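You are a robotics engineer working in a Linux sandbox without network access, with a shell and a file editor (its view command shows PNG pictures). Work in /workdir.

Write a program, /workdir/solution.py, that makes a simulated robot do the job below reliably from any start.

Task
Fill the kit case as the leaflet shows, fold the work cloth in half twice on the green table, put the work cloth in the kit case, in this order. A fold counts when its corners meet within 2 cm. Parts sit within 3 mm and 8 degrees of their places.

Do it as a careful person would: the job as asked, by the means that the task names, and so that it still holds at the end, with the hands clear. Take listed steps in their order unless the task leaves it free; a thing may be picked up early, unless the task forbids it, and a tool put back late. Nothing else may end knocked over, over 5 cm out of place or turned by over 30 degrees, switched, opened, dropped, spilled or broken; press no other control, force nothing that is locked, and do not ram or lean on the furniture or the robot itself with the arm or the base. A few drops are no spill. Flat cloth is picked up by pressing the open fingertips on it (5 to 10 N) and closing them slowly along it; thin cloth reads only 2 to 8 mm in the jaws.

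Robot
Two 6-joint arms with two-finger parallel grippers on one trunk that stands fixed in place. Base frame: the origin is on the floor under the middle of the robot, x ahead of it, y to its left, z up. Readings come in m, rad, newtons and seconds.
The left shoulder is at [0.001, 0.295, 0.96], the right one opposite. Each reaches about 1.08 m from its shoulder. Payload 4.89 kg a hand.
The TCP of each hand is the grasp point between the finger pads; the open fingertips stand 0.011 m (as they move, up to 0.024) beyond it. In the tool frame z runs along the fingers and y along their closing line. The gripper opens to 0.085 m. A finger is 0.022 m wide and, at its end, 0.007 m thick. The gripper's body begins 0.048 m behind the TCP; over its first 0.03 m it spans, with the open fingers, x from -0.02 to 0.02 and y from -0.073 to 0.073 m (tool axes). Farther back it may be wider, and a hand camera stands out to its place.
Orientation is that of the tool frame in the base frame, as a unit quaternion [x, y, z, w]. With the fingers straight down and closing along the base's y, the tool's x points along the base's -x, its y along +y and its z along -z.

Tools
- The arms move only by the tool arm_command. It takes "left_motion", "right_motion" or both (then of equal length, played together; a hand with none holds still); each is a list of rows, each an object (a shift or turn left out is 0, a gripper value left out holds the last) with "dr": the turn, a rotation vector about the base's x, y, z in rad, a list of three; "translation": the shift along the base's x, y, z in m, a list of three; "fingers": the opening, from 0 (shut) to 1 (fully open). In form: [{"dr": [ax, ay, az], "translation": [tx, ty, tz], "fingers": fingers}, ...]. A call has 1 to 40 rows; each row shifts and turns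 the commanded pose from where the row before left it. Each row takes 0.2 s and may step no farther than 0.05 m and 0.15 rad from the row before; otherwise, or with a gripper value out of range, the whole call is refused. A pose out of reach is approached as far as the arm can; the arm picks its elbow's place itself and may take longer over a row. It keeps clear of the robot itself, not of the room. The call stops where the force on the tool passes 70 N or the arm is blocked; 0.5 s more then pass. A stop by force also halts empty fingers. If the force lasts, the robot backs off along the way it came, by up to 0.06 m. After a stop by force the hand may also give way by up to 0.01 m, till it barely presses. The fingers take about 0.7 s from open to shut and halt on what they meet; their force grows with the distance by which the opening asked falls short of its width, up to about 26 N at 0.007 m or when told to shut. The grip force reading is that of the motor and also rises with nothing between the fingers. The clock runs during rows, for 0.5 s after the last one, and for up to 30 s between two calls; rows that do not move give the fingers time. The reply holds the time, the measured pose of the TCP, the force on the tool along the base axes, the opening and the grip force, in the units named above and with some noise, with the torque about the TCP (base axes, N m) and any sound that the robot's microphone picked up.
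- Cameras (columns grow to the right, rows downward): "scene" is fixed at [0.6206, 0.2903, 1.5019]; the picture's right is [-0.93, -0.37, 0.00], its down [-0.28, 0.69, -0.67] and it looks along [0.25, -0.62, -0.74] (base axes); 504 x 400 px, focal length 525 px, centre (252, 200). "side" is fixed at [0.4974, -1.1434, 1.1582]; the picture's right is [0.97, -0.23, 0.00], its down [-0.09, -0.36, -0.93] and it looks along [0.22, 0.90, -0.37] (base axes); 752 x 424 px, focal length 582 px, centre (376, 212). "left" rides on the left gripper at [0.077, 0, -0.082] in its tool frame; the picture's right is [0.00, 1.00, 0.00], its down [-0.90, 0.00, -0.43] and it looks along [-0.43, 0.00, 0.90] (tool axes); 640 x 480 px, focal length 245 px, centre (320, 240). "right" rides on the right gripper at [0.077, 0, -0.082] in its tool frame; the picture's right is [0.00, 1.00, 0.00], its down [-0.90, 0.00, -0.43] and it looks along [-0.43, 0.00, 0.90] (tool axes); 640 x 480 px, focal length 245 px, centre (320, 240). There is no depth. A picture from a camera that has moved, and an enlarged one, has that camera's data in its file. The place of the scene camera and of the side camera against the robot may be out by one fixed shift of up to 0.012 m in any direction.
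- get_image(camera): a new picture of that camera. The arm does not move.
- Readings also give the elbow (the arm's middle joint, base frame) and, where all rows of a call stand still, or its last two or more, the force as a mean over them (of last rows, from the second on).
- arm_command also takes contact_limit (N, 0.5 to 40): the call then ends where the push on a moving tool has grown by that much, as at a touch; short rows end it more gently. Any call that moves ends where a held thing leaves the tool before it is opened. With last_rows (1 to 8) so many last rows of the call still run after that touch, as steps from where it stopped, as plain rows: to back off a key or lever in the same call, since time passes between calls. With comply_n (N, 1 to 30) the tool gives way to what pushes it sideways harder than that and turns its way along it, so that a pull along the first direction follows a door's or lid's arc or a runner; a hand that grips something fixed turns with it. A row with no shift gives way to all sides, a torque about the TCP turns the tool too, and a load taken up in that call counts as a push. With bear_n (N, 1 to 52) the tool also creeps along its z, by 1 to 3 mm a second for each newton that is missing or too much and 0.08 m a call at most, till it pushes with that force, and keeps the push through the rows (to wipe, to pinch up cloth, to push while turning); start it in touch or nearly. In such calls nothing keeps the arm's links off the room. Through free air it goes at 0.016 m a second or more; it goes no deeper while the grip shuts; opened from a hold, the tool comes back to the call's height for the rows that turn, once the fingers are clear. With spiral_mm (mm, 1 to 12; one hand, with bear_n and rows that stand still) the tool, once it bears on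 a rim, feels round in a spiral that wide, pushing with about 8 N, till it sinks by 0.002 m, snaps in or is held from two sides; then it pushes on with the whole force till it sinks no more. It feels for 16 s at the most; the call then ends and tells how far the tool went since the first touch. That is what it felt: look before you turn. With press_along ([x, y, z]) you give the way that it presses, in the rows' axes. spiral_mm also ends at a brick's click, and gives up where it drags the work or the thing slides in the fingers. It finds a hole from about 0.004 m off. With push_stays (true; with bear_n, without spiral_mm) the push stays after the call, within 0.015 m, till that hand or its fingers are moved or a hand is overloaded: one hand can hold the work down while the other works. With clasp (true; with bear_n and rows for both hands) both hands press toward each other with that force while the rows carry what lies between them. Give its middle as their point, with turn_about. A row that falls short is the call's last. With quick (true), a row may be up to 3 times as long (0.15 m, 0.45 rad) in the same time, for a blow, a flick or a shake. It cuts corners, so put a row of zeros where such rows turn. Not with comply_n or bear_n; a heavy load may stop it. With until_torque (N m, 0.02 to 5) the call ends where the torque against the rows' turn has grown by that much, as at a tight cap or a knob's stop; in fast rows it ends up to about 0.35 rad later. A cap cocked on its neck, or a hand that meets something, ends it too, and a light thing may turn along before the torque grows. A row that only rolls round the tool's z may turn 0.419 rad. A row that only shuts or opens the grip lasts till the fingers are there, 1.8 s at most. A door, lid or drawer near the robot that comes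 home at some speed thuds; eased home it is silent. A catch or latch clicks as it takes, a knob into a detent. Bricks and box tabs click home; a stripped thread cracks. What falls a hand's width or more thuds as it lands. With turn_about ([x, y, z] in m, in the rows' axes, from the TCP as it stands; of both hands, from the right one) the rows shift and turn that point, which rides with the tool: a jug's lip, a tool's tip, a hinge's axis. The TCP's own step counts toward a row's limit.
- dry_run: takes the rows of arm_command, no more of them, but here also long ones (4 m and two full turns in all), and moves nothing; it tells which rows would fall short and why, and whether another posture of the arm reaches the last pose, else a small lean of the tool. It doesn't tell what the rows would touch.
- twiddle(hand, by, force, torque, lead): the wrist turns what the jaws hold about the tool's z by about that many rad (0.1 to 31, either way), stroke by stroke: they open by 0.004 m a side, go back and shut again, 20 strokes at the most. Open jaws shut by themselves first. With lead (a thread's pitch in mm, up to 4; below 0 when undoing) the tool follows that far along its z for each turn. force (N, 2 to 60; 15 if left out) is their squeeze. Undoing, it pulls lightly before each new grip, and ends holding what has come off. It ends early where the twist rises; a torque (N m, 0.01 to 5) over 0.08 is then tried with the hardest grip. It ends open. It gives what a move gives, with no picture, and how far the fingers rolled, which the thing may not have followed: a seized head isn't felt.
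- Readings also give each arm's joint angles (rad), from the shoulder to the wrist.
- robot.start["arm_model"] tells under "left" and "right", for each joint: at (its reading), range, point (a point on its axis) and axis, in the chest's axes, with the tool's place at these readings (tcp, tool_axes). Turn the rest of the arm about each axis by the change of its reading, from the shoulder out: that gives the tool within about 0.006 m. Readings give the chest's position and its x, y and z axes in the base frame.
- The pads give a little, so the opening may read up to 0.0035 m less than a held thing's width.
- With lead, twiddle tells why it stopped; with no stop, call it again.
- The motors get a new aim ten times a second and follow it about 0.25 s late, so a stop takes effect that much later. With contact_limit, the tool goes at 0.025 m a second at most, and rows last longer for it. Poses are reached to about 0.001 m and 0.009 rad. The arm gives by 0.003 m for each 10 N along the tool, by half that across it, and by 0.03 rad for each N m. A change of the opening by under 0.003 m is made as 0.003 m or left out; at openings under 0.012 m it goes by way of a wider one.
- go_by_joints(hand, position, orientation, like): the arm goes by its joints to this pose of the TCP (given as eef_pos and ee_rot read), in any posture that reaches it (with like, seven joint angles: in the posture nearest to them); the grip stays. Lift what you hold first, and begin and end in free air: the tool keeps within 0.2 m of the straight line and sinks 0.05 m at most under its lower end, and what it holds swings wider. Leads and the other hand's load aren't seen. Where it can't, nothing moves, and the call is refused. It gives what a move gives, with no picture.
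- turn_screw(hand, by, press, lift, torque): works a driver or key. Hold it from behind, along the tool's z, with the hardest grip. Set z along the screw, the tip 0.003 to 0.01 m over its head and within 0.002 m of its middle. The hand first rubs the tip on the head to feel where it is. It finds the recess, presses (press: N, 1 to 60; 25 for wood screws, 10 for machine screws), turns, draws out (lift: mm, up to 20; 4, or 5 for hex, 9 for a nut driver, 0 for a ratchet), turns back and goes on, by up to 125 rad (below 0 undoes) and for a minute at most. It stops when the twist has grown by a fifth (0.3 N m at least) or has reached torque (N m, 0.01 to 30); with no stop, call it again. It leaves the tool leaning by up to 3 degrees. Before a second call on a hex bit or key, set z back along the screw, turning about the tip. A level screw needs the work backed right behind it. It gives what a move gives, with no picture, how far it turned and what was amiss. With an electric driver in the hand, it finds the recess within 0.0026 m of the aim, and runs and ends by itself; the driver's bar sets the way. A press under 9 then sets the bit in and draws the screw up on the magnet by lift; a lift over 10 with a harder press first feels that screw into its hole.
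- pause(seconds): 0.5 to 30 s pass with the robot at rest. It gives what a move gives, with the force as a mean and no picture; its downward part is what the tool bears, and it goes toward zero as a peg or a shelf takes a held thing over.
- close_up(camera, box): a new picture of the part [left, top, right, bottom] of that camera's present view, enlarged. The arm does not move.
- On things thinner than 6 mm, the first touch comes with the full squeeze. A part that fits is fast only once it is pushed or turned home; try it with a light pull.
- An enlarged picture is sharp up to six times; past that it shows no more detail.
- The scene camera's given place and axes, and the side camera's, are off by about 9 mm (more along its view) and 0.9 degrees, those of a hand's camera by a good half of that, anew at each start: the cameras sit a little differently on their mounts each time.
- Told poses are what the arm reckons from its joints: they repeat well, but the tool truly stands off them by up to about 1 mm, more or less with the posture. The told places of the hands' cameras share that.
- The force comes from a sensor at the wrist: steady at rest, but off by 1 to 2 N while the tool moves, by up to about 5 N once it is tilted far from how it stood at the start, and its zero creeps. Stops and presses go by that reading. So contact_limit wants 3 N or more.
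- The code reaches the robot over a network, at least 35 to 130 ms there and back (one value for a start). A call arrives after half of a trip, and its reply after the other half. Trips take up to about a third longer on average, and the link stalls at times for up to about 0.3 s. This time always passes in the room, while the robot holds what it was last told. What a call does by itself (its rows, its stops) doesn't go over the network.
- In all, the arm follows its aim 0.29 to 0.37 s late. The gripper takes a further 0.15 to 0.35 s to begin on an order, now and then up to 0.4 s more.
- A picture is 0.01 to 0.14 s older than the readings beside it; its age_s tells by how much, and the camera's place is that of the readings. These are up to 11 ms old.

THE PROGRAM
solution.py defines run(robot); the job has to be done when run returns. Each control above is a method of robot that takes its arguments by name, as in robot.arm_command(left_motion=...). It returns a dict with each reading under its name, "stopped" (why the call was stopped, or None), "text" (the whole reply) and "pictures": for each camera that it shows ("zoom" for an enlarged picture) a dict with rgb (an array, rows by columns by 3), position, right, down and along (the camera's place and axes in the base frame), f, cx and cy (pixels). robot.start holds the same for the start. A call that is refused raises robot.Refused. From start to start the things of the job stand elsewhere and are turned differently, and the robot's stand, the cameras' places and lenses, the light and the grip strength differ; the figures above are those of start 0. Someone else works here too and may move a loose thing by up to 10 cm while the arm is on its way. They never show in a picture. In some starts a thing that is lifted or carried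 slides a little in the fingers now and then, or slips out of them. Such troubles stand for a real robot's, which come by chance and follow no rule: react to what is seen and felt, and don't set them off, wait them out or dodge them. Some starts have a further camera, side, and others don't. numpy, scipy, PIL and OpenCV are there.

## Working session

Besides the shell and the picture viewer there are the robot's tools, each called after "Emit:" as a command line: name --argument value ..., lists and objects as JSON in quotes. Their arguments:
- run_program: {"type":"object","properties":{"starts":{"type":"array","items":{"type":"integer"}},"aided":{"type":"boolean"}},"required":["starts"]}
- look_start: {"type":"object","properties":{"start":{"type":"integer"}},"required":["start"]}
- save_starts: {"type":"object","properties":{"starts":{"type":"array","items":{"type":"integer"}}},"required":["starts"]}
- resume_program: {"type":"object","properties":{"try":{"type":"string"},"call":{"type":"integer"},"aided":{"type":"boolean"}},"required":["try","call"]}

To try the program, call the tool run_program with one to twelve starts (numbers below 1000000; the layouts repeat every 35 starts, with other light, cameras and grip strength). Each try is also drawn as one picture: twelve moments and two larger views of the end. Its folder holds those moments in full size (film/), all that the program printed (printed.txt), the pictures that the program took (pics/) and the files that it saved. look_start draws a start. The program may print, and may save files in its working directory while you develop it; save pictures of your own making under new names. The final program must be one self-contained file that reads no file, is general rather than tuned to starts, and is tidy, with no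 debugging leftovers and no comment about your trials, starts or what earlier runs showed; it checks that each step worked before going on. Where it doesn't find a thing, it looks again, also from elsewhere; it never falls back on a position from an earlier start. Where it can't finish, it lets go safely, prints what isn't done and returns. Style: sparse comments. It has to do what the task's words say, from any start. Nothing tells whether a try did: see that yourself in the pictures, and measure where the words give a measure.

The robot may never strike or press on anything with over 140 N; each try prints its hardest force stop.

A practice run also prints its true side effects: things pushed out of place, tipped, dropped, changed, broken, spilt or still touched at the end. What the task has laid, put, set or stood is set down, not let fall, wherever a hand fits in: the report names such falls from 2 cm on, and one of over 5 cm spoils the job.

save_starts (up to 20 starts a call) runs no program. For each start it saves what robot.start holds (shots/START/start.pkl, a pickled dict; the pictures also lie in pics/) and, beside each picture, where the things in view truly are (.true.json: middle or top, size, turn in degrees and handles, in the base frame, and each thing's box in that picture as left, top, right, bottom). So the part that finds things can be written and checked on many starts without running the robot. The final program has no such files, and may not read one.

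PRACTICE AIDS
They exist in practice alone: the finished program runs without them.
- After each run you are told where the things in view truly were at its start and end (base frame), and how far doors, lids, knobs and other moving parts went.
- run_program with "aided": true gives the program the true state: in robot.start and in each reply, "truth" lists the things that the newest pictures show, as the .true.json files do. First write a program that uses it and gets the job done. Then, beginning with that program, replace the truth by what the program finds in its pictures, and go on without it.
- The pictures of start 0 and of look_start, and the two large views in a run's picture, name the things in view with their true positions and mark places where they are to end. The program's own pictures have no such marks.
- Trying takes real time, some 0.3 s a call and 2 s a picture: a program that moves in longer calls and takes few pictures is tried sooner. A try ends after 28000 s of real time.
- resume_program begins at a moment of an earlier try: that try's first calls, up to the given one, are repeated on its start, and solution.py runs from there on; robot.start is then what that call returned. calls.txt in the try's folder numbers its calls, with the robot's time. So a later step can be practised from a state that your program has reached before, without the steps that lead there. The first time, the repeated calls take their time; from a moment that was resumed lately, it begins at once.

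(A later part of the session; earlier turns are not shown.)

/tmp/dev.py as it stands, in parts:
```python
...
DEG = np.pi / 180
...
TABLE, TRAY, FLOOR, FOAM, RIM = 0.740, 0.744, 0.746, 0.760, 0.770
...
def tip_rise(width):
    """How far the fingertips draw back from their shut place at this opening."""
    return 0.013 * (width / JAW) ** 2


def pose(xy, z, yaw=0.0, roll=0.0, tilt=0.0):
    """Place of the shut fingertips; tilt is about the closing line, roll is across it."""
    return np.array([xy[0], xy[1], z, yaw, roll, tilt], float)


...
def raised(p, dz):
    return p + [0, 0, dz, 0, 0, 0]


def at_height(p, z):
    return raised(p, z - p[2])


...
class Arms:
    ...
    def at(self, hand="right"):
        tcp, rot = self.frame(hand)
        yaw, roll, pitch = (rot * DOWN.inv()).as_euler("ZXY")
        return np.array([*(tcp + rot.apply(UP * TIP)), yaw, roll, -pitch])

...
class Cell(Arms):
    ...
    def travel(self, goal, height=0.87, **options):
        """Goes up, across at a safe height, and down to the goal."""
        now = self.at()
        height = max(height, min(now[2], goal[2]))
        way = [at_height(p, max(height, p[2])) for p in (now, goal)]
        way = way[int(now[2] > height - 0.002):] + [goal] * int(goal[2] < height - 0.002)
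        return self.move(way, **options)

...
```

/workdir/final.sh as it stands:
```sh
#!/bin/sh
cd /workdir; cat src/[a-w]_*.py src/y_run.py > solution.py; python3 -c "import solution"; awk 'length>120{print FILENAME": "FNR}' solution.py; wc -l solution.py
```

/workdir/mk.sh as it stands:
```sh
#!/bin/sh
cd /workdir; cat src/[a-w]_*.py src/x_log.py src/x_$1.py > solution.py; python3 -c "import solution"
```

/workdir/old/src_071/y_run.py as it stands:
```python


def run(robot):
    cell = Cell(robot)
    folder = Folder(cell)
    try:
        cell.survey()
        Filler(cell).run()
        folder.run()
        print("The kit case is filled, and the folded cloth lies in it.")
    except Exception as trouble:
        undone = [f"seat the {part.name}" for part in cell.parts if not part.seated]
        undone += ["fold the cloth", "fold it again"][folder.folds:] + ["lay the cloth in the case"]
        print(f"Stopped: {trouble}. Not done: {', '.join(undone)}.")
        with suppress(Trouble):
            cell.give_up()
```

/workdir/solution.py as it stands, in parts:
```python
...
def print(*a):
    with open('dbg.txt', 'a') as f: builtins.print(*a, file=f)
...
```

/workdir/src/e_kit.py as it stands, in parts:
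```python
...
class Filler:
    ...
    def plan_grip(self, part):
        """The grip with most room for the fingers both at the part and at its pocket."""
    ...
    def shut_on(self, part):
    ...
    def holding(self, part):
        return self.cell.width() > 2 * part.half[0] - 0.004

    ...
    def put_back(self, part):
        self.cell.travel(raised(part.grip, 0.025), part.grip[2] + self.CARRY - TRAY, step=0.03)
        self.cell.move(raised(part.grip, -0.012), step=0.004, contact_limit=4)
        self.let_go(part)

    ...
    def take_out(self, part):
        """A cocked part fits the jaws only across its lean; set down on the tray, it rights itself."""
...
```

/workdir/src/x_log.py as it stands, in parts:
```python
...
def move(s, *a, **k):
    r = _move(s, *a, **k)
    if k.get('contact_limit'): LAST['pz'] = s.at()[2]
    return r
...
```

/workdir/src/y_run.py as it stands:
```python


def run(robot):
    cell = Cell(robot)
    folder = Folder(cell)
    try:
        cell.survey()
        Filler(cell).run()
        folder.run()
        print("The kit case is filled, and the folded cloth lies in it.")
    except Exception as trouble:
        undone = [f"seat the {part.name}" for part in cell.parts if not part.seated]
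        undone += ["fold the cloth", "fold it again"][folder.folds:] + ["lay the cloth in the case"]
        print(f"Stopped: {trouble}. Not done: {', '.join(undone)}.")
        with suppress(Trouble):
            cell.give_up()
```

Emit:
run_program --starts '[1,3,4,5,6,7]' --aided true

```text
start 1: the program ran to its end; ended at 155 s after 117 calls; force stops 0; side effects: none; picture: runs/076_start1/film.png
truly, at the start (base frame, m): kit case middle [0.78, -0.268, 0.755], turned -96.0 degrees; amber bead tube middle [0.797, -0.079, 0.772], turned -85.0 degrees; rose kit spool middle [0.733, -0.084, 0.766], turned -85.0 degrees; mint kit spool middle [0.791, -0.013, 0.766], turned -85.0 degrees; blue bead tube middle [0.728, -0.018, 0.772], turned -85.0 degrees; clasp tin middle [0.661, -0.089, 0.759], turned -85.0 degrees; needle case middle [0.855, -0.074, 0.77], turned -85.0 degrees; glue stick middle [0.849, -0.008, 0.775], turned -85.0 degrees; wax block middle [0.656, -0.022, 0.76], turned 5.0 degrees; work cloth middle [0.752, -0.542, 0.741], its own corners [[0.64, -0.387, 0.741], [0.598, -0.644, 0.741], [0.857, -0.69, 0.741], [0.898, -0.433, 0.741]], 100% lying open; green table top [0.9, -0.095, 0.74], turned -90.0 degrees; kit case top [0.844, -0.275, 0.746], turned -96.0 degrees; goods tray middle [0.748, -0.05, 0.746], turned -85.0 degrees; teal t-shirt middle [0.757, 0.267, 0.762], its own corners (two of the hem, then the upper outer ends) [[0.706, 0.26, 0.745], [0.725, 0.269, 0.742], [0.795, 0.21, 0.741], [0.673, 0.345, 0.741]], the middle of its top edge [0.805, 0.311, 0.742], 23% lying open
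truly, at the end (base frame, m): kit case middle [0.778, -0.266, 0.755], turned -96.0 degrees; amber bead tube middle [0.723, -0.188, 0.774], turned -97.0 degrees; rose kit spool middle [0.733, -0.084, 0.766], turned -85.0 degrees; mint kit spool middle [0.792, -0.013, 0.766], turned -85.0 degrees; blue bead tube middle [0.728, -0.018, 0.772], turned -85.0 degrees; clasp tin middle [0.663, -0.185, 0.761], turned -98.0 degrees; needle case middle [0.855, -0.074, 0.77], turned -85.0 degrees; glue stick middle [0.849, -0.008, 0.775], turned -85.0 degrees; wax block middle [0.656, -0.022, 0.76], turned 5.0 degrees; work cloth middle [0.752, -0.542, 0.741], its own corners [[0.64, -0.387, 0.741], [0.598, -0.644, 0.741], [0.857, -0.69, 0.741], [0.898, -0.433, 0.741]], 100% lying open; green table top [0.9, -0.095, 0.74], turned -90.0 degrees; kit case top [0.841, -0.273, 0.746], turned -96.0 degrees; goods tray middle [0.748, -0.05, 0.746], turned -85.0 degrees; teal t-shirt middle [0.757, 0.267, 0.762], its own corners (two of the hem, then the upper outer ends) [[0.706, 0.26, 0.745], [0.725, 0.269, 0.742], [0.795, 0.21, 0.741], [0.673, 0.345, 0.741]], the middle of its top edge [0.805, 0.311, 0.742], 23% lying open
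clasp tin True [-0.8 -0.4  0. ] tilt 0;

start 3: the program ran to its end; ended at 97 s after 78 calls; force stops 0; side effects: none; picture: runs/076_start3/film.png
truly, at the start (base frame, m): kit case middle [0.789, -0.151, 0.755], turned -95.0 degrees; amber bead tube middle [0.804, 0.019, 0.772], turned -90.0 degrees; rose kit spool middle [0.74, 0.019, 0.766], turned -90.0 degrees; mint kit spool middle [0.804, 0.085, 0.766], turned -90.0 degrees; blue bead tube middle [0.74, 0.085, 0.772], turned -90.0 degrees; clasp tin middle [0.668, 0.021, 0.759], turned -90.0 degrees; needle case middle [0.862, 0.019, 0.77], turned -90.0 degrees; glue stick middle [0.862, 0.085, 0.775], turned -90.0 degrees; wax block middle [0.668, 0.088, 0.76], turned 0.0 degrees; work cloth middle [0.748, -0.417, 0.741], its own corners [[0.607, -0.289, 0.741], [0.619, -0.549, 0.741], [0.881, -0.54, 0.741], [0.869, -0.28, 0.741]], 100% lying open; green table top [0.9, 0.005, 0.74], turned -90.0 degrees; kit case top [0.853, -0.157, 0.746], turned -95.0 degrees; goods tray middle [0.758, 0.052, 0.746], turned -90.0 degrees; calculator middle [0.45, -0.73, 0.81], turned 174.0 degrees; rubber stamp middle [0.48, -0.85, 0.839], turned -172.0 degrees; teal t-shirt middle [0.758, 0.367, 0.762], its own corners (two of the hem, then the upper outer ends) [[0.706, 0.36, 0.745], [0.725, 0.368, 0.742], [0.795, 0.309, 0.741], [0.673, 0.445, 0.741]], the middle of its top edge [0.805, 0.411, 0.742], 23% lying open
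truly, at the end (base frame, m): kit case middle [0.789, -0.151, 0.755], turned -96.0 degrees; amber bead tube middle [0.735, -0.073, 0.774], turned -96.0 degrees; rose kit spool middle [0.74, 0.019, 0.766], turned -90.0 degrees; mint kit spool middle [0.804, 0.085, 0.766], turned -90.0 degrees; blue bead tube middle [0.74, 0.085, 0.772], turned -90.0 degrees; clasp tin middle [0.674, -0.071, 0.761], turned -101.0 degrees; needle case middle [0.862, 0.019, 0.77], turned -90.0 degrees; glue stick middle [0.862, 0.085, 0.775], turned -90.0 degrees; wax block middle [0.668, 0.088, 0.76], turned 0.0 degrees; work cloth middle [0.748, -0.417, 0.741], its own corners [[0.607, -0.289, 0.741], [0.619, -0.549, 0.741], [0.881, -0.54, 0.741], [0.869, -0.28, 0.741]], 100% lying open; green table top [0.9, 0.005, 0.74], turned -90.0 degrees; kit case top [0.853, -0.157, 0.746], turned -96.0 degrees; goods tray middle [0.758, 0.052, 0.746], turned -90.0 degrees; kit leaflet middle [1.1, 0.018, 0.873], turned -95.0 degrees; teal t-shirt middle [0.758, 0.367, 0.762], its own corners (two of the hem, then the upper outer ends) [[0.706, 0.36, 0.745], [0.725, 0.368, 0.742], [0.795, 0.309, 0.741], [0.673, 0.445, 0.741]], the middle of its top edge [0.805, 0.411, 0.742], 23% lying open
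clasp tin True [0.6 0.1 0. ] tilt 0;

start 4: the program ran to its end; ended at 189 s after 133 calls; force stops 0; side effects: none; picture: runs/076_start4/film.png
truly, at the start (base frame, m): kit case middle [0.748, -0.143, 0.755], turned -92.0 degrees; amber bead tube middle [0.801, 0.017, 0.772], turned -90.0 degrees; rose kit spool middle [0.737, 0.017, 0.766], turned -90.0 degrees; mint kit spool middle [0.801, 0.083, 0.766], turned -90.0 degrees; blue bead tube middle [0.737, 0.083, 0.772], turned -90.0 degrees; clasp tin middle [0.665, 0.018, 0.759], turned -90.0 degrees; needle case middle [0.859, 0.017, 0.77], turned -90.0 degrees; glue stick middle [0.859, 0.083, 0.775], turned -90.0 degrees; wax block middle [0.665, 0.085, 0.76], turned 0.0 degrees; work cloth middle [0.775, -0.455, 0.741], its own corners [[0.651, -0.31, 0.741], [0.631, -0.569, 0.741], [0.892, -0.593, 0.741], [0.913, -0.334, 0.741]], 100% lying open; green table top [0.9, 0.005, 0.74], turned -90.0 degrees; kit case top [0.812, -0.145, 0.746], turned -92.0 degrees; goods tray middle [0.755, 0.05, 0.746], turned -90.0 degrees; calculator middle [0.45, -0.73, 0.81], turned 174.0 degrees; teal t-shirt middle [0.757, 0.367, 0.762], its own corners (two of the hem, then the upper outer ends) [[0.706, 0.36, 0.745], [0.725, 0.369, 0.742], [0.795, 0.31, 0.741], [0.673, 0.445, 0.741]], the middle of its top edge [0.805, 0.411, 0.742], 23% lying open
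truly, at the end (base frame, m): kit case middle [0.75, -0.145, 0.755], turned -91.0 degrees; amber bead tube middle [0.69, -0.071, 0.774], turned -92.0 degrees; rose kit spool middle [0.737, 0.017, 0.766], turned -90.0 degrees; mint kit spool middle [0.801, 0.083, 0.766], turned -90.0 degrees; blue bead tube middle [0.737, 0.083, 0.772], turned -90.0 degrees; clasp tin middle [0.629, -0.074, 0.761], turned -151.0 degrees; needle case middle [0.859, 0.017, 0.77], turned -90.0 degrees; glue stick middle [0.859, 0.083, 0.775], turned -90.0 degrees; wax block middle [0.665, 0.085, 0.76], turned 0.0 degrees; work cloth middle [0.775, -0.455, 0.741], its own corners [[0.651, -0.31, 0.741], [0.631, -0.569, 0.741], [0.892, -0.593, 0.741], [0.913, -0.334, 0.741]], 100% lying open; green table top [0.9, 0.005, 0.74], turned -90.0 degrees; kit case top [0.814, -0.147, 0.746], turned -91.0 degrees; goods tray middle [0.755, 0.05, 0.746], turned -90.0 degrees; kit leaflet middle [1.064, -0.139, 0.873], turned -94.0 degrees; teal t-shirt middle [0.757, 0.367, 0.762], its own corners (two of the hem, then the upper outer ends) [[0.706, 0.36, 0.745], [0.725, 0.369, 0.742], [0.795, 0.31, 0.741], [0.673, 0.445, 0.741]], the middle of its top edge [0.805, 0.411, 0.742], 23% lying open
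clasp tin True [ 0.4 -0.8  0. ] tilt 0;

start 5: the program ran to its end; ended at 188 s after 134 calls; force stops 0; side effects: none; picture: runs/076_start5/film.png
truly, at the start (base frame, m): kit case middle [0.75, -0.205, 0.755], turned -95.0 degrees; amber bead tube middle [0.787, -0.031, 0.772], turned -91.0 degrees; rose kit spool middle [0.723, -0.029, 0.766], turned -91.0 degrees; mint kit spool middle [0.788, 0.035, 0.766], turned -91.0 degrees; blue bead tube middle [0.724, 0.037, 0.772], turned -91.0 degrees; clasp tin middle [0.651, -0.027, 0.759], turned -91.0 degrees; needle case middle [0.845, -0.031, 0.77], turned -91.0 degrees; glue stick middle [0.846, 0.035, 0.775], turned -91.0 degrees; wax block middle [0.652, 0.04, 0.76], turned -1.0 degrees; work cloth middle [0.825, -0.493, 0.741], its own corners [[0.713, -0.338, 0.741], [0.672, -0.595, 0.741], [0.93, -0.64, 0.741], [0.972, -0.384, 0.741]], 100% lying open; green table top [0.9, -0.045, 0.74], turned -90.0 degrees; kit case top [0.814, -0.211, 0.746], turned -95.0 degrees; goods tray middle [0.742, 0.003, 0.746], turned -91.0 degrees; teal t-shirt middle [0.757, 0.317, 0.762], its own corners (two of the hem, then the upper outer ends) [[0.706, 0.31, 0.745], [0.725, 0.319, 0.742], [0.795, 0.26, 0.741], [0.673, 0.395, 0.741]], the middle of its top edge [0.805, 0.361, 0.742], 23% lying open
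truly, at the end (base frame, m): kit case middle [0.744, -0.199, 0.755], turned -95.0 degrees; amber bead tube middle [0.689, -0.121, 0.774], turned -99.0 degrees; rose kit spool middle [0.723, -0.029, 0.766], turned -91.0 degrees; mint kit spool middle [0.788, 0.035, 0.766], turned -91.0 degrees; blue bead tube middle [0.724, 0.037, 0.772], turned -91.0 degrees; clasp tin middle [0.629, -0.119, 0.761], turned -95.0 degrees; needle case middle [0.845, -0.031, 0.77], turned -91.0 degrees; glue stick middle [0.846, 0.035, 0.775], turned -91.0 degrees; wax block middle [0.652, 0.04, 0.76], turned -1.0 degrees; work cloth middle [0.825, -0.493, 0.741], its own corners [[0.713, -0.338, 0.741], [0.672, -0.595, 0.741], [0.93, -0.64, 0.741], [0.972, -0.384, 0.741]], 100% lying open; green table top [0.9, -0.045, 0.74], turned -90.0 degrees; kit case top [0.808, -0.205, 0.746], turned -95.0 degrees; goods tray middle [0.742, 0.003, 0.746], turned -91.0 degrees; teal t-shirt middle [0.757, 0.317, 0.762], its own corners (two of the hem, then the upper outer ends) [[0.706, 0.31, 0.745], [0.725, 0.319, 0.742], [0.795, 0.26, 0.741], [0.673, 0.395, 0.741]], the middle of its top edge [0.805, 0.361, 0.742], 23% lying open
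clasp tin True [-0.9  0.9  0. ] tilt 0;

start 6: the program ran to its end; ended at 194 s after 138 calls; force stops 0; side effects: none; picture: runs/076_start6/film.png
truly, at the start (base frame, m): kit case middle [0.791, -0.212, 0.755], turned -98.0 degrees; amber bead tube middle [0.816, -0.031, 0.772], turned -91.0 degrees; rose kit spool middle [0.752, -0.03, 0.766], turned -91.0 degrees; mint kit spool middle [0.817, 0.035, 0.766], turned -91.0 degrees; blue bead tube middle [0.753, 0.036, 0.772], turned -91.0 degrees; clasp tin middle [0.68, -0.027, 0.759], turned -91.0 degrees; needle case middle [0.874, -0.032, 0.77], turned -91.0 degrees; glue stick middle [0.875, 0.034, 0.775], turned -91.0 degrees; wax block middle [0.681, 0.04, 0.76], turned -1.0 degrees; work cloth middle [0.766, -0.481, 0.741], its own corners [[0.633, -0.345, 0.741], [0.629, -0.605, 0.741], [0.892, -0.613, 0.741], [0.896, -0.352, 0.741]], 100% lying open; green table top [0.9, -0.045, 0.74], turned -90.0 degrees; kit case top [0.854, -0.221, 0.746], turned -98.0 degrees; goods tray middle [0.77, 0.003, 0.746], turned -91.0 degrees; teal t-shirt middle [0.757, 0.317, 0.762], its own corners (two of the hem, then the upper outer ends) [[0.706, 0.31, 0.745], [0.725, 0.319, 0.742], [0.795, 0.26, 0.741], [0.673, 0.395, 0.741]], the middle of its top edge [0.805, 0.361, 0.742], 23% lying open; calculator middle [0.45, -0.78, 0.81], turned 174.0 degrees
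truly, at the end (base frame, m): kit case middle [0.793, -0.214, 0.755], turned -98.0 degrees; amber bead tube middle [0.741, -0.134, 0.774], turned -102.0 degrees; rose kit spool middle [0.752, -0.03, 0.766], turned -91.0 degrees; mint kit spool middle [0.817, 0.035, 0.766], turned -91.0 degrees; blue bead tube middle [0.753, 0.036, 0.772], turned -91.0 degrees; clasp tin middle [0.678, -0.13, 0.772], turned -98.0 degrees; needle case middle [0.874, -0.032, 0.77], turned -91.0 degrees; glue stick middle [0.875, 0.034, 0.775], turned -91.0 degrees; wax block middle [0.681, 0.04, 0.76], turned -1.0 degrees; work cloth middle [0.766, -0.481, 0.741], its own corners [[0.633, -0.345, 0.741], [0.629, -0.605, 0.741], [0.892, -0.613, 0.741], [0.896, -0.352, 0.741]], 100% lying open; green table top [0.9, -0.045, 0.74], turned -90.0 degrees; kit case top [0.856, -0.223, 0.746], turned -98.0 degrees; goods tray middle [0.77, 0.003, 0.746], turned -91.0 degrees; kit leaflet middle [1.105, -0.17, 0.873], turned -91.0 degrees; teal t-shirt middle [0.757, 0.317, 0.762], its own corners (two of the hem, then the upper outer ends) [[0.706, 0.31, 0.745], [0.725, 0.319, 0.742], [0.795, 0.26, 0.741], [0.673, 0.395, 0.741]], the middle of its top edge [0.805, 0.361, 0.742], 23% lying open
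clasp tin False [  0.4   2.4 -11. ] tilt 52;

start 7: the program ran to its end; ended at 443 s after 272 calls; force stops 0; side effects: none; picture: runs/076_start7/film.png
truly, at the start (base frame, m): kit case middle [0.765, -0.241, 0.755], turned -90.0 degrees; amber bead tube middle [0.801, -0.083, 0.772], turned -90.0 degrees; rose kit spool middle [0.737, -0.083, 0.766], turned -90.0 degrees; mint kit spool middle [0.801, -0.017, 0.766], turned -90.0 degrees; blue bead tube middle [0.737, -0.017, 0.772], turned -90.0 degrees; clasp tin middle [0.665, -0.082, 0.759], turned -90.0 degrees; needle case middle [0.859, -0.083, 0.77], turned -90.0 degrees; glue stick middle [0.859, -0.017, 0.775], turned -90.0 degrees; wax block middle [0.665, -0.015, 0.76], turned 0.0 degrees; work cloth middle [0.761, -0.551, 0.741], its own corners [[0.627, -0.415, 0.741], [0.624, -0.675, 0.741], [0.887, -0.682, 0.741], [0.89, -0.421, 0.741]], 100% lying open; green table top [0.9, -0.095, 0.74], turned -90.0 degrees; kit case top [0.829, -0.241, 0.746], turned -90.0 degrees; goods tray middle [0.755, -0.05, 0.746], turned -90.0 degrees; teal t-shirt middle [0.757, 0.267, 0.762], its own corners (two of the hem, then the upper outer ends) [[0.706, 0.26, 0.745], [0.725, 0.268, 0.742], [0.795, 0.209, 0.741], [0.673, 0.345, 0.741]], the middle of its top edge [0.805, 0.311, 0.742], 23% lying open
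truly, at the end (base frame, m): kit case middle [0.763, -0.235, 0.755], turned -90.0 degrees; amber bead tube middle [0.701, -0.163, 0.774], turned -89.0 degrees; rose kit spool middle [0.737, -0.083, 0.766], turned -90.0 degrees; mint kit spool middle [0.801, -0.017, 0.766], turned -90.0 degrees; blue bead tube middle [0.737, -0.017, 0.772], turned -90.0 degrees; clasp tin middle [0.641, -0.167, 0.772], turned -10.0 degrees; needle case middle [0.859, -0.083, 0.77], turned -90.0 degrees; glue stick middle [0.859, -0.017, 0.775], turned -90.0 degrees; wax block middle [0.665, -0.015, 0.76], turned 0.0 degrees; work cloth middle [0.761, -0.551, 0.741], its own corners [[0.627, -0.415, 0.741], [0.624, -0.675, 0.741], [0.887, -0.682, 0.741], [0.89, -0.421, 0.741]], 100% lying open; green table top [0.9, -0.095, 0.74], turned -90.0 degrees; kit case top [0.827, -0.235, 0.746], turned -90.0 degrees; goods tray middle [0.755, -0.05, 0.746], turned -90.0 degrees; teal t-shirt middle [0.757, 0.267, 0.762], its own corners (two of the hem, then the upper outer ends) [[0.706, 0.26, 0.745], [0.725, 0.268, 0.742], [0.795, 0.209, 0.741], [0.673, 0.345, 0.741]], the middle of its top edge [0.805, 0.311, 0.742], 23% lying open
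clasp tin False [  0.6  -1.7 -11. ] tilt 55;
```

```bash
cd /workdir && for d in runs/076_start6 runs/076_start7; do echo == $d; cut -c1-150 $d/dbg.txt | sed -n '/INJECT/,$p' | head -48; done; tail -25 src/e_kit.py
```

```text
== runs/076_start6
INJECT drop [ 4.3 -2.5] -0.008
   landed [  0.7  -0.4 -11. ] tilt 54
Leaving the clasp tin for later: the clasp tin could not be found.
   case True [-0.3 -0.2] 0.06
   [97] stop: touch [-0.3  0.3  1.8] 
   bear 50.6
inspect [98]
   shut False 56.0
   shut False 56.4
   shut True 37.6
   [113] stop: stopped in row 3 (right hand): the held thing left the tool; the commanded pose is now the measured one [-0.4 -0.3 -0.8] 
   put back -13.7
  press False dz -30.0 [  0.4   2.4 -11. ] tilt 52
clasp tin [116]
   spot 0.03 False [ 15.2 127.6 -26.7] tilt 52
Leaving the clasp tin for later: the clasp tin could not be found.
== runs/076_start7
INJECT drop [ 0.  -1.5] -0.008
   landed [ 3.5 -3.1 -9. ] tilt 37
   search [0.2 7.2] z -2.0 [  3.7   4.1 -11. ] tilt 37
  place False
   case True [-0.6  0.3] -0.06
   [73] stop: touch [ 0.   0.3 -0.1] 
   bear 46.6
inspect [74]
   [78] stop: stopped in row 3 (right hand): the held thing left the tool; the commanded pose is now the measured one [-0.1  0.5  0. ] 
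   shut True 42.9
   put back -12.6
  press False dz -30.0 [ -0.   -2.8 -10. ] tilt 37
clasp tin [82]
   spot 0.03 False [ 22.6  88.4 -24.6] tilt 37
   search [-3.2  3.1] z 0.0 [ -3.2   0.3 -10. ] tilt 37
   spot 0.03 True [-4.3  3.1  4. ] tilt 37
   confirm True [-3.6  3.4  4. ] tilt 37 share 0.53
   shut False 66.0
  pick False w 66.0
   case True [ 3.7 -1. ] 0.01
   [103] stop: touch [-0.1  0.6  0.6] 
   bear 44.7
inspect [104]
   shut False 56.1
   shut False 56.4
   shut True 43.6
   [120] stop: touch [0.7 0.6 1.4] 
   put back 31.0
  press False dz 12.4 [-4.3  6.2 -9. ] tilt 32
   case True [ 3.9 -4.8] 0.52
   [127] stop: touch [-0.5  0.7  0.5] 
   bear 46.3
inspect [128]
   [132] stop: stopped in row 3 (right hand): the held thing left the tool; the commanded pose is now the measured one [-1.6  0.5  2.2] 
   shut False 56.4
   shut False 56.8
   shut True 41.9
   [144] stop: touch [0.2 0.2 0.3] 
   put back 26.4
  press False dz 8.3 [  0.   -8.9 -11. ] tilt 54
   case True [-1.5  7.8] -1.02
   [151] stop: touch [-0.2  1.   1.1] 
   bear 50.8
inspect [152]
   shut False 56.1
   shut False 56.1
   shut True 38.0
   [167] stop: stopped in row 3 (right hand): the held thing left the tool; the commanded pose is now the measured one [ 0.3  0.9 -0.9] 
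    def press_home(self, part):
        """Presses on a part that lies at its pocket, and takes it out again if it stays cocked."""
        cell = self.cell
        cell.relocate_case()
        top = pose(cell.case.world(part.pocket), FLOOR + part.height, cell.case.yaw)
        cell.travel(raised(top, 0.03), jaws=0)
        if not cell.move(raised(top, -0.007), step=0.004, contact_limit=5):
            return self.search(part)
        self.bear()
        part.pos, part.rot = level(top[:2], cell.at()[2] - part.height), about_z(cell.case.yaw)
        part.seated = abs(part.pos[2] - FLOOR) < 0.002
        self.inspect([part] * int(part.seated), self.SIDES)
        return None if part.seated else self.take_out(part)

    def take_out(self, part):
        """A cocked part fits the jaws only across its lean; set down on the tray, it rights itself."""
        cell, grip = self.cell, self.plan_grip(part)[0]
        cell.move(raised(cell.at(), 0.03))
        for yaw in np.array([90, 45, 0, -45]) * DEG if part.round else [grip[3]]:
            grip[3] = yaw
            cell.travel(raised(grip, 0.035), 0.83, jaws=2 * part.half[0] + 0.024)
            cell.move(grip, step=0.01, contact_limit=6)
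            if self.shut_on(part):
                return self.put_back(part)
        return None
```

```bash
cd /workdir && python3 - <<'E'
p='src/e_kit.py'; s=open(p).read()
old=s[s.index("    def take_out"):]
new='''    def take_out(self, part):
        """A cocked part fits the jaws only across its lean; set down on the tray, it rights itself."""
        cell, width = self.cell, 2 * part.half[0]
        cell.move(raised(cell.at(), 0.03))
        for yaw in np.array([90, 45, 0, -45]) * DEG if part.round else [self.plan_grip(part)[0][3]]:
            grip = pose(part.pos, RIM + 0.001 - tip_rise(width), yaw)
            cell.travel(raised(grip, 0.045), 0.83, jaws=width + 0.024)
            cell.move(grip, step=0.01, contact_limit=6)
            if self.shut_on(part):
                cell.move(at_height(grip, 0.85), step=0.01)
                if self.holding(part):
                    return self.put_back(part)
                self.held = None
        return None
'''
s=s.replace(old,new)
open(p,'w').write(s)
E
./mk.sh slip
```

```text
(no output)
```

Emit:
run_program --starts '[6,7,8,9]' --aided true

```text
start 6: the program ran to its end; ended at 180 s after 129 calls; force stops 0; side effects: none; picture: runs/077_start6/film.png
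truly, at the start (base frame, m): kit case middle [0.791, -0.212, 0.755], turned -98.0 degrees; amber bead tube middle [0.816, -0.031, 0.772], turned -91.0 degrees; rose kit spool middle [0.752, -0.03, 0.766], turned -91.0 degrees; mint kit spool middle [0.817, 0.035, 0.766], turned -91.0 degrees; blue bead tube middle [0.753, 0.036, 0.772], turned -91.0 degrees; clasp tin middle [0.68, -0.027, 0.759], turned -91.0 degrees; needle case middle [0.874, -0.032, 0.77], turned -91.0 degrees; glue stick middle [0.875, 0.034, 0.775], turned -91.0 degrees; wax block middle [0.681, 0.04, 0.76], turned -1.0 degrees; work cloth middle [0.766, -0.481, 0.741], its own corners [[0.633, -0.345, 0.741], [0.629, -0.605, 0.741], [0.892, -0.613, 0.741], [0.896, -0.352, 0.741]], 100% lying open; green table top [0.9, -0.045, 0.74], turned -90.0 degrees; kit case top [0.854, -0.221, 0.746], turned -98.0 degrees; goods tray middle [0.77, 0.003, 0.746], turned -91.0 degrees; teal t-shirt middle [0.757, 0.317, 0.762], its own corners (two of the hem, then the upper outer ends) [[0.706, 0.31, 0.745], [0.725, 0.319, 0.742], [0.795, 0.26, 0.741], [0.673, 0.395, 0.741]], the middle of its top edge [0.805, 0.361, 0.742], 23% lying open; calculator middle [0.45, -0.78, 0.81], turned 174.0 degrees
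truly, at the end (base frame, m): kit case middle [0.791, -0.212, 0.755], turned -98.0 degrees; amber bead tube middle [0.74, -0.132, 0.774], turned -98.0 degrees; rose kit spool middle [0.752, -0.03, 0.766], turned -91.0 degrees; mint kit spool middle [0.817, 0.035, 0.766], turned -91.0 degrees; blue bead tube middle [0.753, 0.036, 0.772], turned -91.0 degrees; clasp tin middle [0.68, -0.028, 0.765], turned 0.0 degrees; needle case middle [0.874, -0.032, 0.77], turned -91.0 degrees; glue stick middle [0.875, 0.034, 0.775], turned -91.0 degrees; wax block middle [0.681, 0.04, 0.76], turned -1.0 degrees; work cloth middle [0.766, -0.481, 0.741], its own corners [[0.633, -0.345, 0.741], [0.629, -0.605, 0.741], [0.892, -0.613, 0.741], [0.896, -0.352, 0.741]], 100% lying open; green table top [0.9, -0.045, 0.74], turned -90.0 degrees; kit case top [0.854, -0.221, 0.746], turned -98.0 degrees; goods tray middle [0.77, 0.003, 0.746], turned -91.0 degrees; kit leaflet middle [1.105, -0.17, 0.873], turned -91.0 degrees; teal t-shirt middle [0.757, 0.317, 0.762], its own corners (two of the hem, then the upper outer ends) [[0.706, 0.31, 0.745], [0.725, 0.319, 0.742], [0.795, 0.26, 0.741], [0.673, 0.395, 0.741]], the middle of its top edge [0.805, 0.361, 0.742], 23% lying open
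clasp tin False [ -2.4 -99.9  -4. ] tilt 90;

start 7: the program ran to its end; ended at 176 s after 124 calls; force stops 0; side effects: none; picture: runs/077_start7/film.png
truly, at the start (base frame, m): kit case middle [0.765, -0.241, 0.755], turned -90.0 degrees; amber bead tube middle [0.801, -0.083, 0.772], turned -90.0 degrees; rose kit spool middle [0.737, -0.083, 0.766], turned -90.0 degrees; mint kit spool middle [0.801, -0.017, 0.766], turned -90.0 degrees; blue bead tube middle [0.737, -0.017, 0.772], turned -90.0 degrees; clasp tin middle [0.665, -0.082, 0.759], turned -90.0 degrees; needle case middle [0.859, -0.083, 0.77], turned -90.0 degrees; glue stick middle [0.859, -0.017, 0.775], turned -90.0 degrees; wax block middle [0.665, -0.015, 0.76], turned 0.0 degrees; work cloth middle [0.761, -0.551, 0.741], its own corners [[0.627, -0.415, 0.741], [0.624, -0.675, 0.741], [0.887, -0.682, 0.741], [0.89, -0.421, 0.741]], 100% lying open; green table top [0.9, -0.095, 0.74], turned -90.0 degrees; kit case top [0.829, -0.241, 0.746], turned -90.0 degrees; goods tray middle [0.755, -0.05, 0.746], turned -90.0 degrees; teal t-shirt middle [0.757, 0.267, 0.762], its own corners (two of the hem, then the upper outer ends) [[0.706, 0.26, 0.745], [0.725, 0.268, 0.742], [0.795, 0.209, 0.741], [0.673, 0.345, 0.741]], the middle of its top edge [0.805, 0.311, 0.742], 23% lying open
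truly, at the end (base frame, m): kit case middle [0.768, -0.244, 0.755], turned -89.0 degrees; amber bead tube middle [0.706, -0.173, 0.774], turned -89.0 degrees; rose kit spool middle [0.737, -0.083, 0.766], turned -90.0 degrees; mint kit spool middle [0.801, -0.017, 0.766], turned -90.0 degrees; blue bead tube middle [0.737, -0.017, 0.772], turned -90.0 degrees; clasp tin middle [0.645, -0.177, 0.761], turned -90.0 degrees; needle case middle [0.859, -0.083, 0.77], turned -90.0 degrees; glue stick middle [0.859, -0.017, 0.775], turned -90.0 degrees; wax block middle [0.665, -0.015, 0.76], turned 0.0 degrees; work cloth middle [0.761, -0.551, 0.741], its own corners [[0.627, -0.415, 0.741], [0.624, -0.675, 0.741], [0.887, -0.682, 0.741], [0.89, -0.421, 0.741]], 100% lying open; green table top [0.9, -0.095, 0.74], turned -90.0 degrees; kit case top [0.832, -0.243, 0.746], turned -89.0 degrees; goods tray middle [0.755, -0.05, 0.746], turned -90.0 degrees; teal t-shirt middle [0.757, 0.267, 0.762], its own corners (two of the hem, then the upper outer ends) [[0.706, 0.26, 0.745], [0.725, 0.268, 0.742], [0.795, 0.209, 0.741], [0.673, 0.345, 0.741]], the middle of its top edge [0.805, 0.311, 0.742], 23% lying open; kit leaflet middle [1.081, -0.292, 0.873], turned -96.0 degrees
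clasp tin True [ 0.3 -0.   0. ] tilt 0;

start 8: the program ran to its end; ended at 219 s after 144 calls; force stops 0; side effects: none; picture: runs/077_start8/film.png
truly, at the start (base frame, m): kit case middle [0.783, -0.14, 0.755], turned -90.0 degrees; amber bead tube middle [0.79, 0.021, 0.772], turned -88.0 degrees; rose kit spool middle [0.726, 0.018, 0.766], turned -88.0 degrees; mint kit spool middle [0.787, 0.086, 0.766], turned -88.0 degrees; blue bead tube middle [0.723, 0.084, 0.772], turned -88.0 degrees; clasp tin middle [0.654, 0.016, 0.759], turned -88.0 degrees; needle case middle [0.848, 0.023, 0.77], turned -88.0 degrees; glue stick middle [0.845, 0.089, 0.775], turned -88.0 degrees; wax block middle [0.651, 0.083, 0.76], turned 2.0 degrees; work cloth middle [0.837, -0.445, 0.741], its own corners [[0.689, -0.324, 0.741], [0.714, -0.583, 0.741], [0.975, -0.562, 0.741], [0.951, -0.303, 0.741]], 100% lying open; green table top [0.9, 0.005, 0.74], turned -90.0 degrees; kit case top [0.847, -0.14, 0.746], turned -90.0 degrees; goods tray middle [0.742, 0.052, 0.746], turned -88.0 degrees; teal t-shirt middle [0.757, 0.367, 0.762], its own corners (two of the hem, then the upper outer ends) [[0.706, 0.36, 0.745], [0.725, 0.369, 0.742], [0.795, 0.31, 0.741], [0.673, 0.445, 0.741]], the middle of its top edge [0.805, 0.411, 0.742], 23% lying open; calculator middle [0.45, -0.73, 0.81], turned 174.0 degrees
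truly, at the end (base frame, m): kit case middle [0.783, -0.136, 0.755], turned -90.0 degrees; amber bead tube middle [0.722, -0.064, 0.774], turned -91.0 degrees; rose kit spool middle [0.726, 0.018, 0.766], turned -88.0 degrees; mint kit spool middle [0.787, 0.087, 0.766], turned -88.0 degrees; blue bead tube middle [0.723, 0.084, 0.772], turned -88.0 degrees; clasp tin middle [0.661, -0.068, 0.761], turned -56.0 degrees; needle case middle [0.848, 0.023, 0.77], turned -88.0 degrees; glue stick middle [0.845, 0.089, 0.775], turned -88.0 degrees; wax block middle [0.651, 0.083, 0.76], turned 2.0 degrees; work cloth middle [0.837, -0.445, 0.741], its own corners [[0.689, -0.324, 0.741], [0.714, -0.583, 0.741], [0.975, -0.562, 0.741], [0.951, -0.303, 0.741]], 100% lying open; green table top [0.9, 0.005, 0.74], turned -90.0 degrees; kit case top [0.847, -0.137, 0.746], turned -90.0 degrees; goods tray middle [0.742, 0.052, 0.746], turned -88.0 degrees; kit leaflet middle [1.075, 0.0, 0.873], turned -91.0 degrees; teal t-shirt middle [0.757, 0.367, 0.762], its own corners (two of the hem, then the upper outer ends) [[0.706, 0.36, 0.745], [0.725, 0.369, 0.742], [0.795, 0.31, 0.741], [0.673, 0.445, 0.741]], the middle of its top edge [0.805, 0.411, 0.742], 23% lying open
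clasp tin True [ 0.7 -0.5  0. ] tilt 0;

start 9: the program ran to its end; ended at 104 s after 78 calls; force stops 0; side effects: none; picture: runs/077_start9/film.png
truly, at the start (base frame, m): kit case middle [0.787, -0.198, 0.755], turned -88.0 degrees; amber bead tube middle [0.801, -0.033, 0.772], turned -90.0 degrees; rose kit spool middle [0.737, -0.033, 0.766], turned -90.0 degrees; mint kit spool middle [0.801, 0.033, 0.766], turned -90.0 degrees; blue bead tube middle [0.737, 0.033, 0.772], turned -90.0 degrees; clasp tin middle [0.665, -0.032, 0.759], turned -90.0 degrees; needle case middle [0.859, -0.033, 0.77], turned -90.0 degrees; glue stick middle [0.859, 0.033, 0.775], turned -90.0 degrees; wax block middle [0.665, 0.035, 0.76], turned 0.0 degrees; work cloth middle [0.803, -0.477, 0.741], its own corners [[0.644, -0.37, 0.741], [0.693, -0.626, 0.741], [0.952, -0.58, 0.741], [0.903, -0.325, 0.741]], 100% lying open; green table top [0.9, -0.045, 0.74], turned -90.0 degrees; kit case top [0.851, -0.196, 0.746], turned -88.0 degrees; goods tray middle [0.755, 0.0, 0.746], turned -90.0 degrees; teal t-shirt middle [0.757, 0.317, 0.762], its own corners (two of the hem, then the upper outer ends) [[0.706, 0.31, 0.745], [0.725, 0.319, 0.742], [0.795, 0.26, 0.741], [0.673, 0.395, 0.741]], the middle of its top edge [0.805, 0.361, 0.742], 23% lying open; calculator middle [0.45, -0.78, 0.81], turned 174.0 degrees
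truly, at the end (base frame, m): kit case middle [0.787, -0.198, 0.755], turned -88.0 degrees; amber bead tube middle [0.723, -0.127, 0.774], turned -89.0 degrees; rose kit spool middle [0.737, -0.033, 0.766], turned -90.0 degrees; mint kit spool middle [0.801, 0.033, 0.766], turned -90.0 degrees; blue bead tube middle [0.737, 0.033, 0.772], turned -90.0 degrees; clasp tin middle [0.663, -0.133, 0.761], turned -84.0 degrees; needle case middle [0.859, -0.033, 0.77], turned -90.0 degrees; glue stick middle [0.859, 0.033, 0.775], turned -90.0 degrees; wax block middle [0.665, 0.035, 0.76], turned 0.0 degrees; work cloth middle [0.803, -0.477, 0.741], its own corners [[0.644, -0.37, 0.741], [0.693, -0.626, 0.741], [0.952, -0.58, 0.741], [0.903, -0.325, 0.741]], 100% lying open; green table top [0.9, -0.045, 0.74], turned -90.0 degrees; kit case top [0.851, -0.196, 0.746], turned -88.0 degrees; goods tray middle [0.755, 0.0, 0.746], turned -90.0 degrees; kit leaflet middle [1.11, -0.091, 0.873], turned -92.0 degrees; teal t-shirt middle [0.757, 0.317, 0.762], its own corners (two of the hem, then the upper outer ends) [[0.706, 0.31, 0.745], [0.725, 0.319, 0.742], [0.795, 0.26, 0.741], [0.673, 0.395, 0.741]], the middle of its top edge [0.805, 0.361, 0.742], 23% lying open
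clasp tin True [-0.2  0.8  0. ] tilt 0;
```

```bash
cd /workdir && ./final.sh && md5sum solution.py && (python3 -m pyflakes solution.py 2>&1 | head) ; python3 - <<'E'
import re,ast
s=open('/workdir/solution.py').read(); t=ast.parse(s)
names=[n.name for n in ast.walk(t) if isinstance(n,(ast.FunctionDef,ast.ClassDef))]+re.findall(r'\b[A-Z][A-Z_]{2,}\b',s)
print([n for n in set(names) if len(re.findall(r'\b'+n+r'\b',s))<2])
print(re.findall(r'#.*',s)); print([w for w in ('truth','open(','pickle','dbg') if w in s])
E
mkdir -p old/src_078 && cp src/* old/src_078/ && cp solution.py old/solution_078.py
```

```text
1476 solution.py
9fcedaf6408d9e98752e0a72f8216643  solution.py
python3.13: No module named pyflakes
['BORDER_REPLICATE', 'CHAIN_APPROX_NONE', 'TM_CCORR', 'RETR_EXTERNAL', 'INTER_LINEAR', 'CC_STAT_AREA', 'MORPH_CLOSE']
['# Too thick a grip means that a drooping layer was turned under; with less overhang it droops less.']
[]
```

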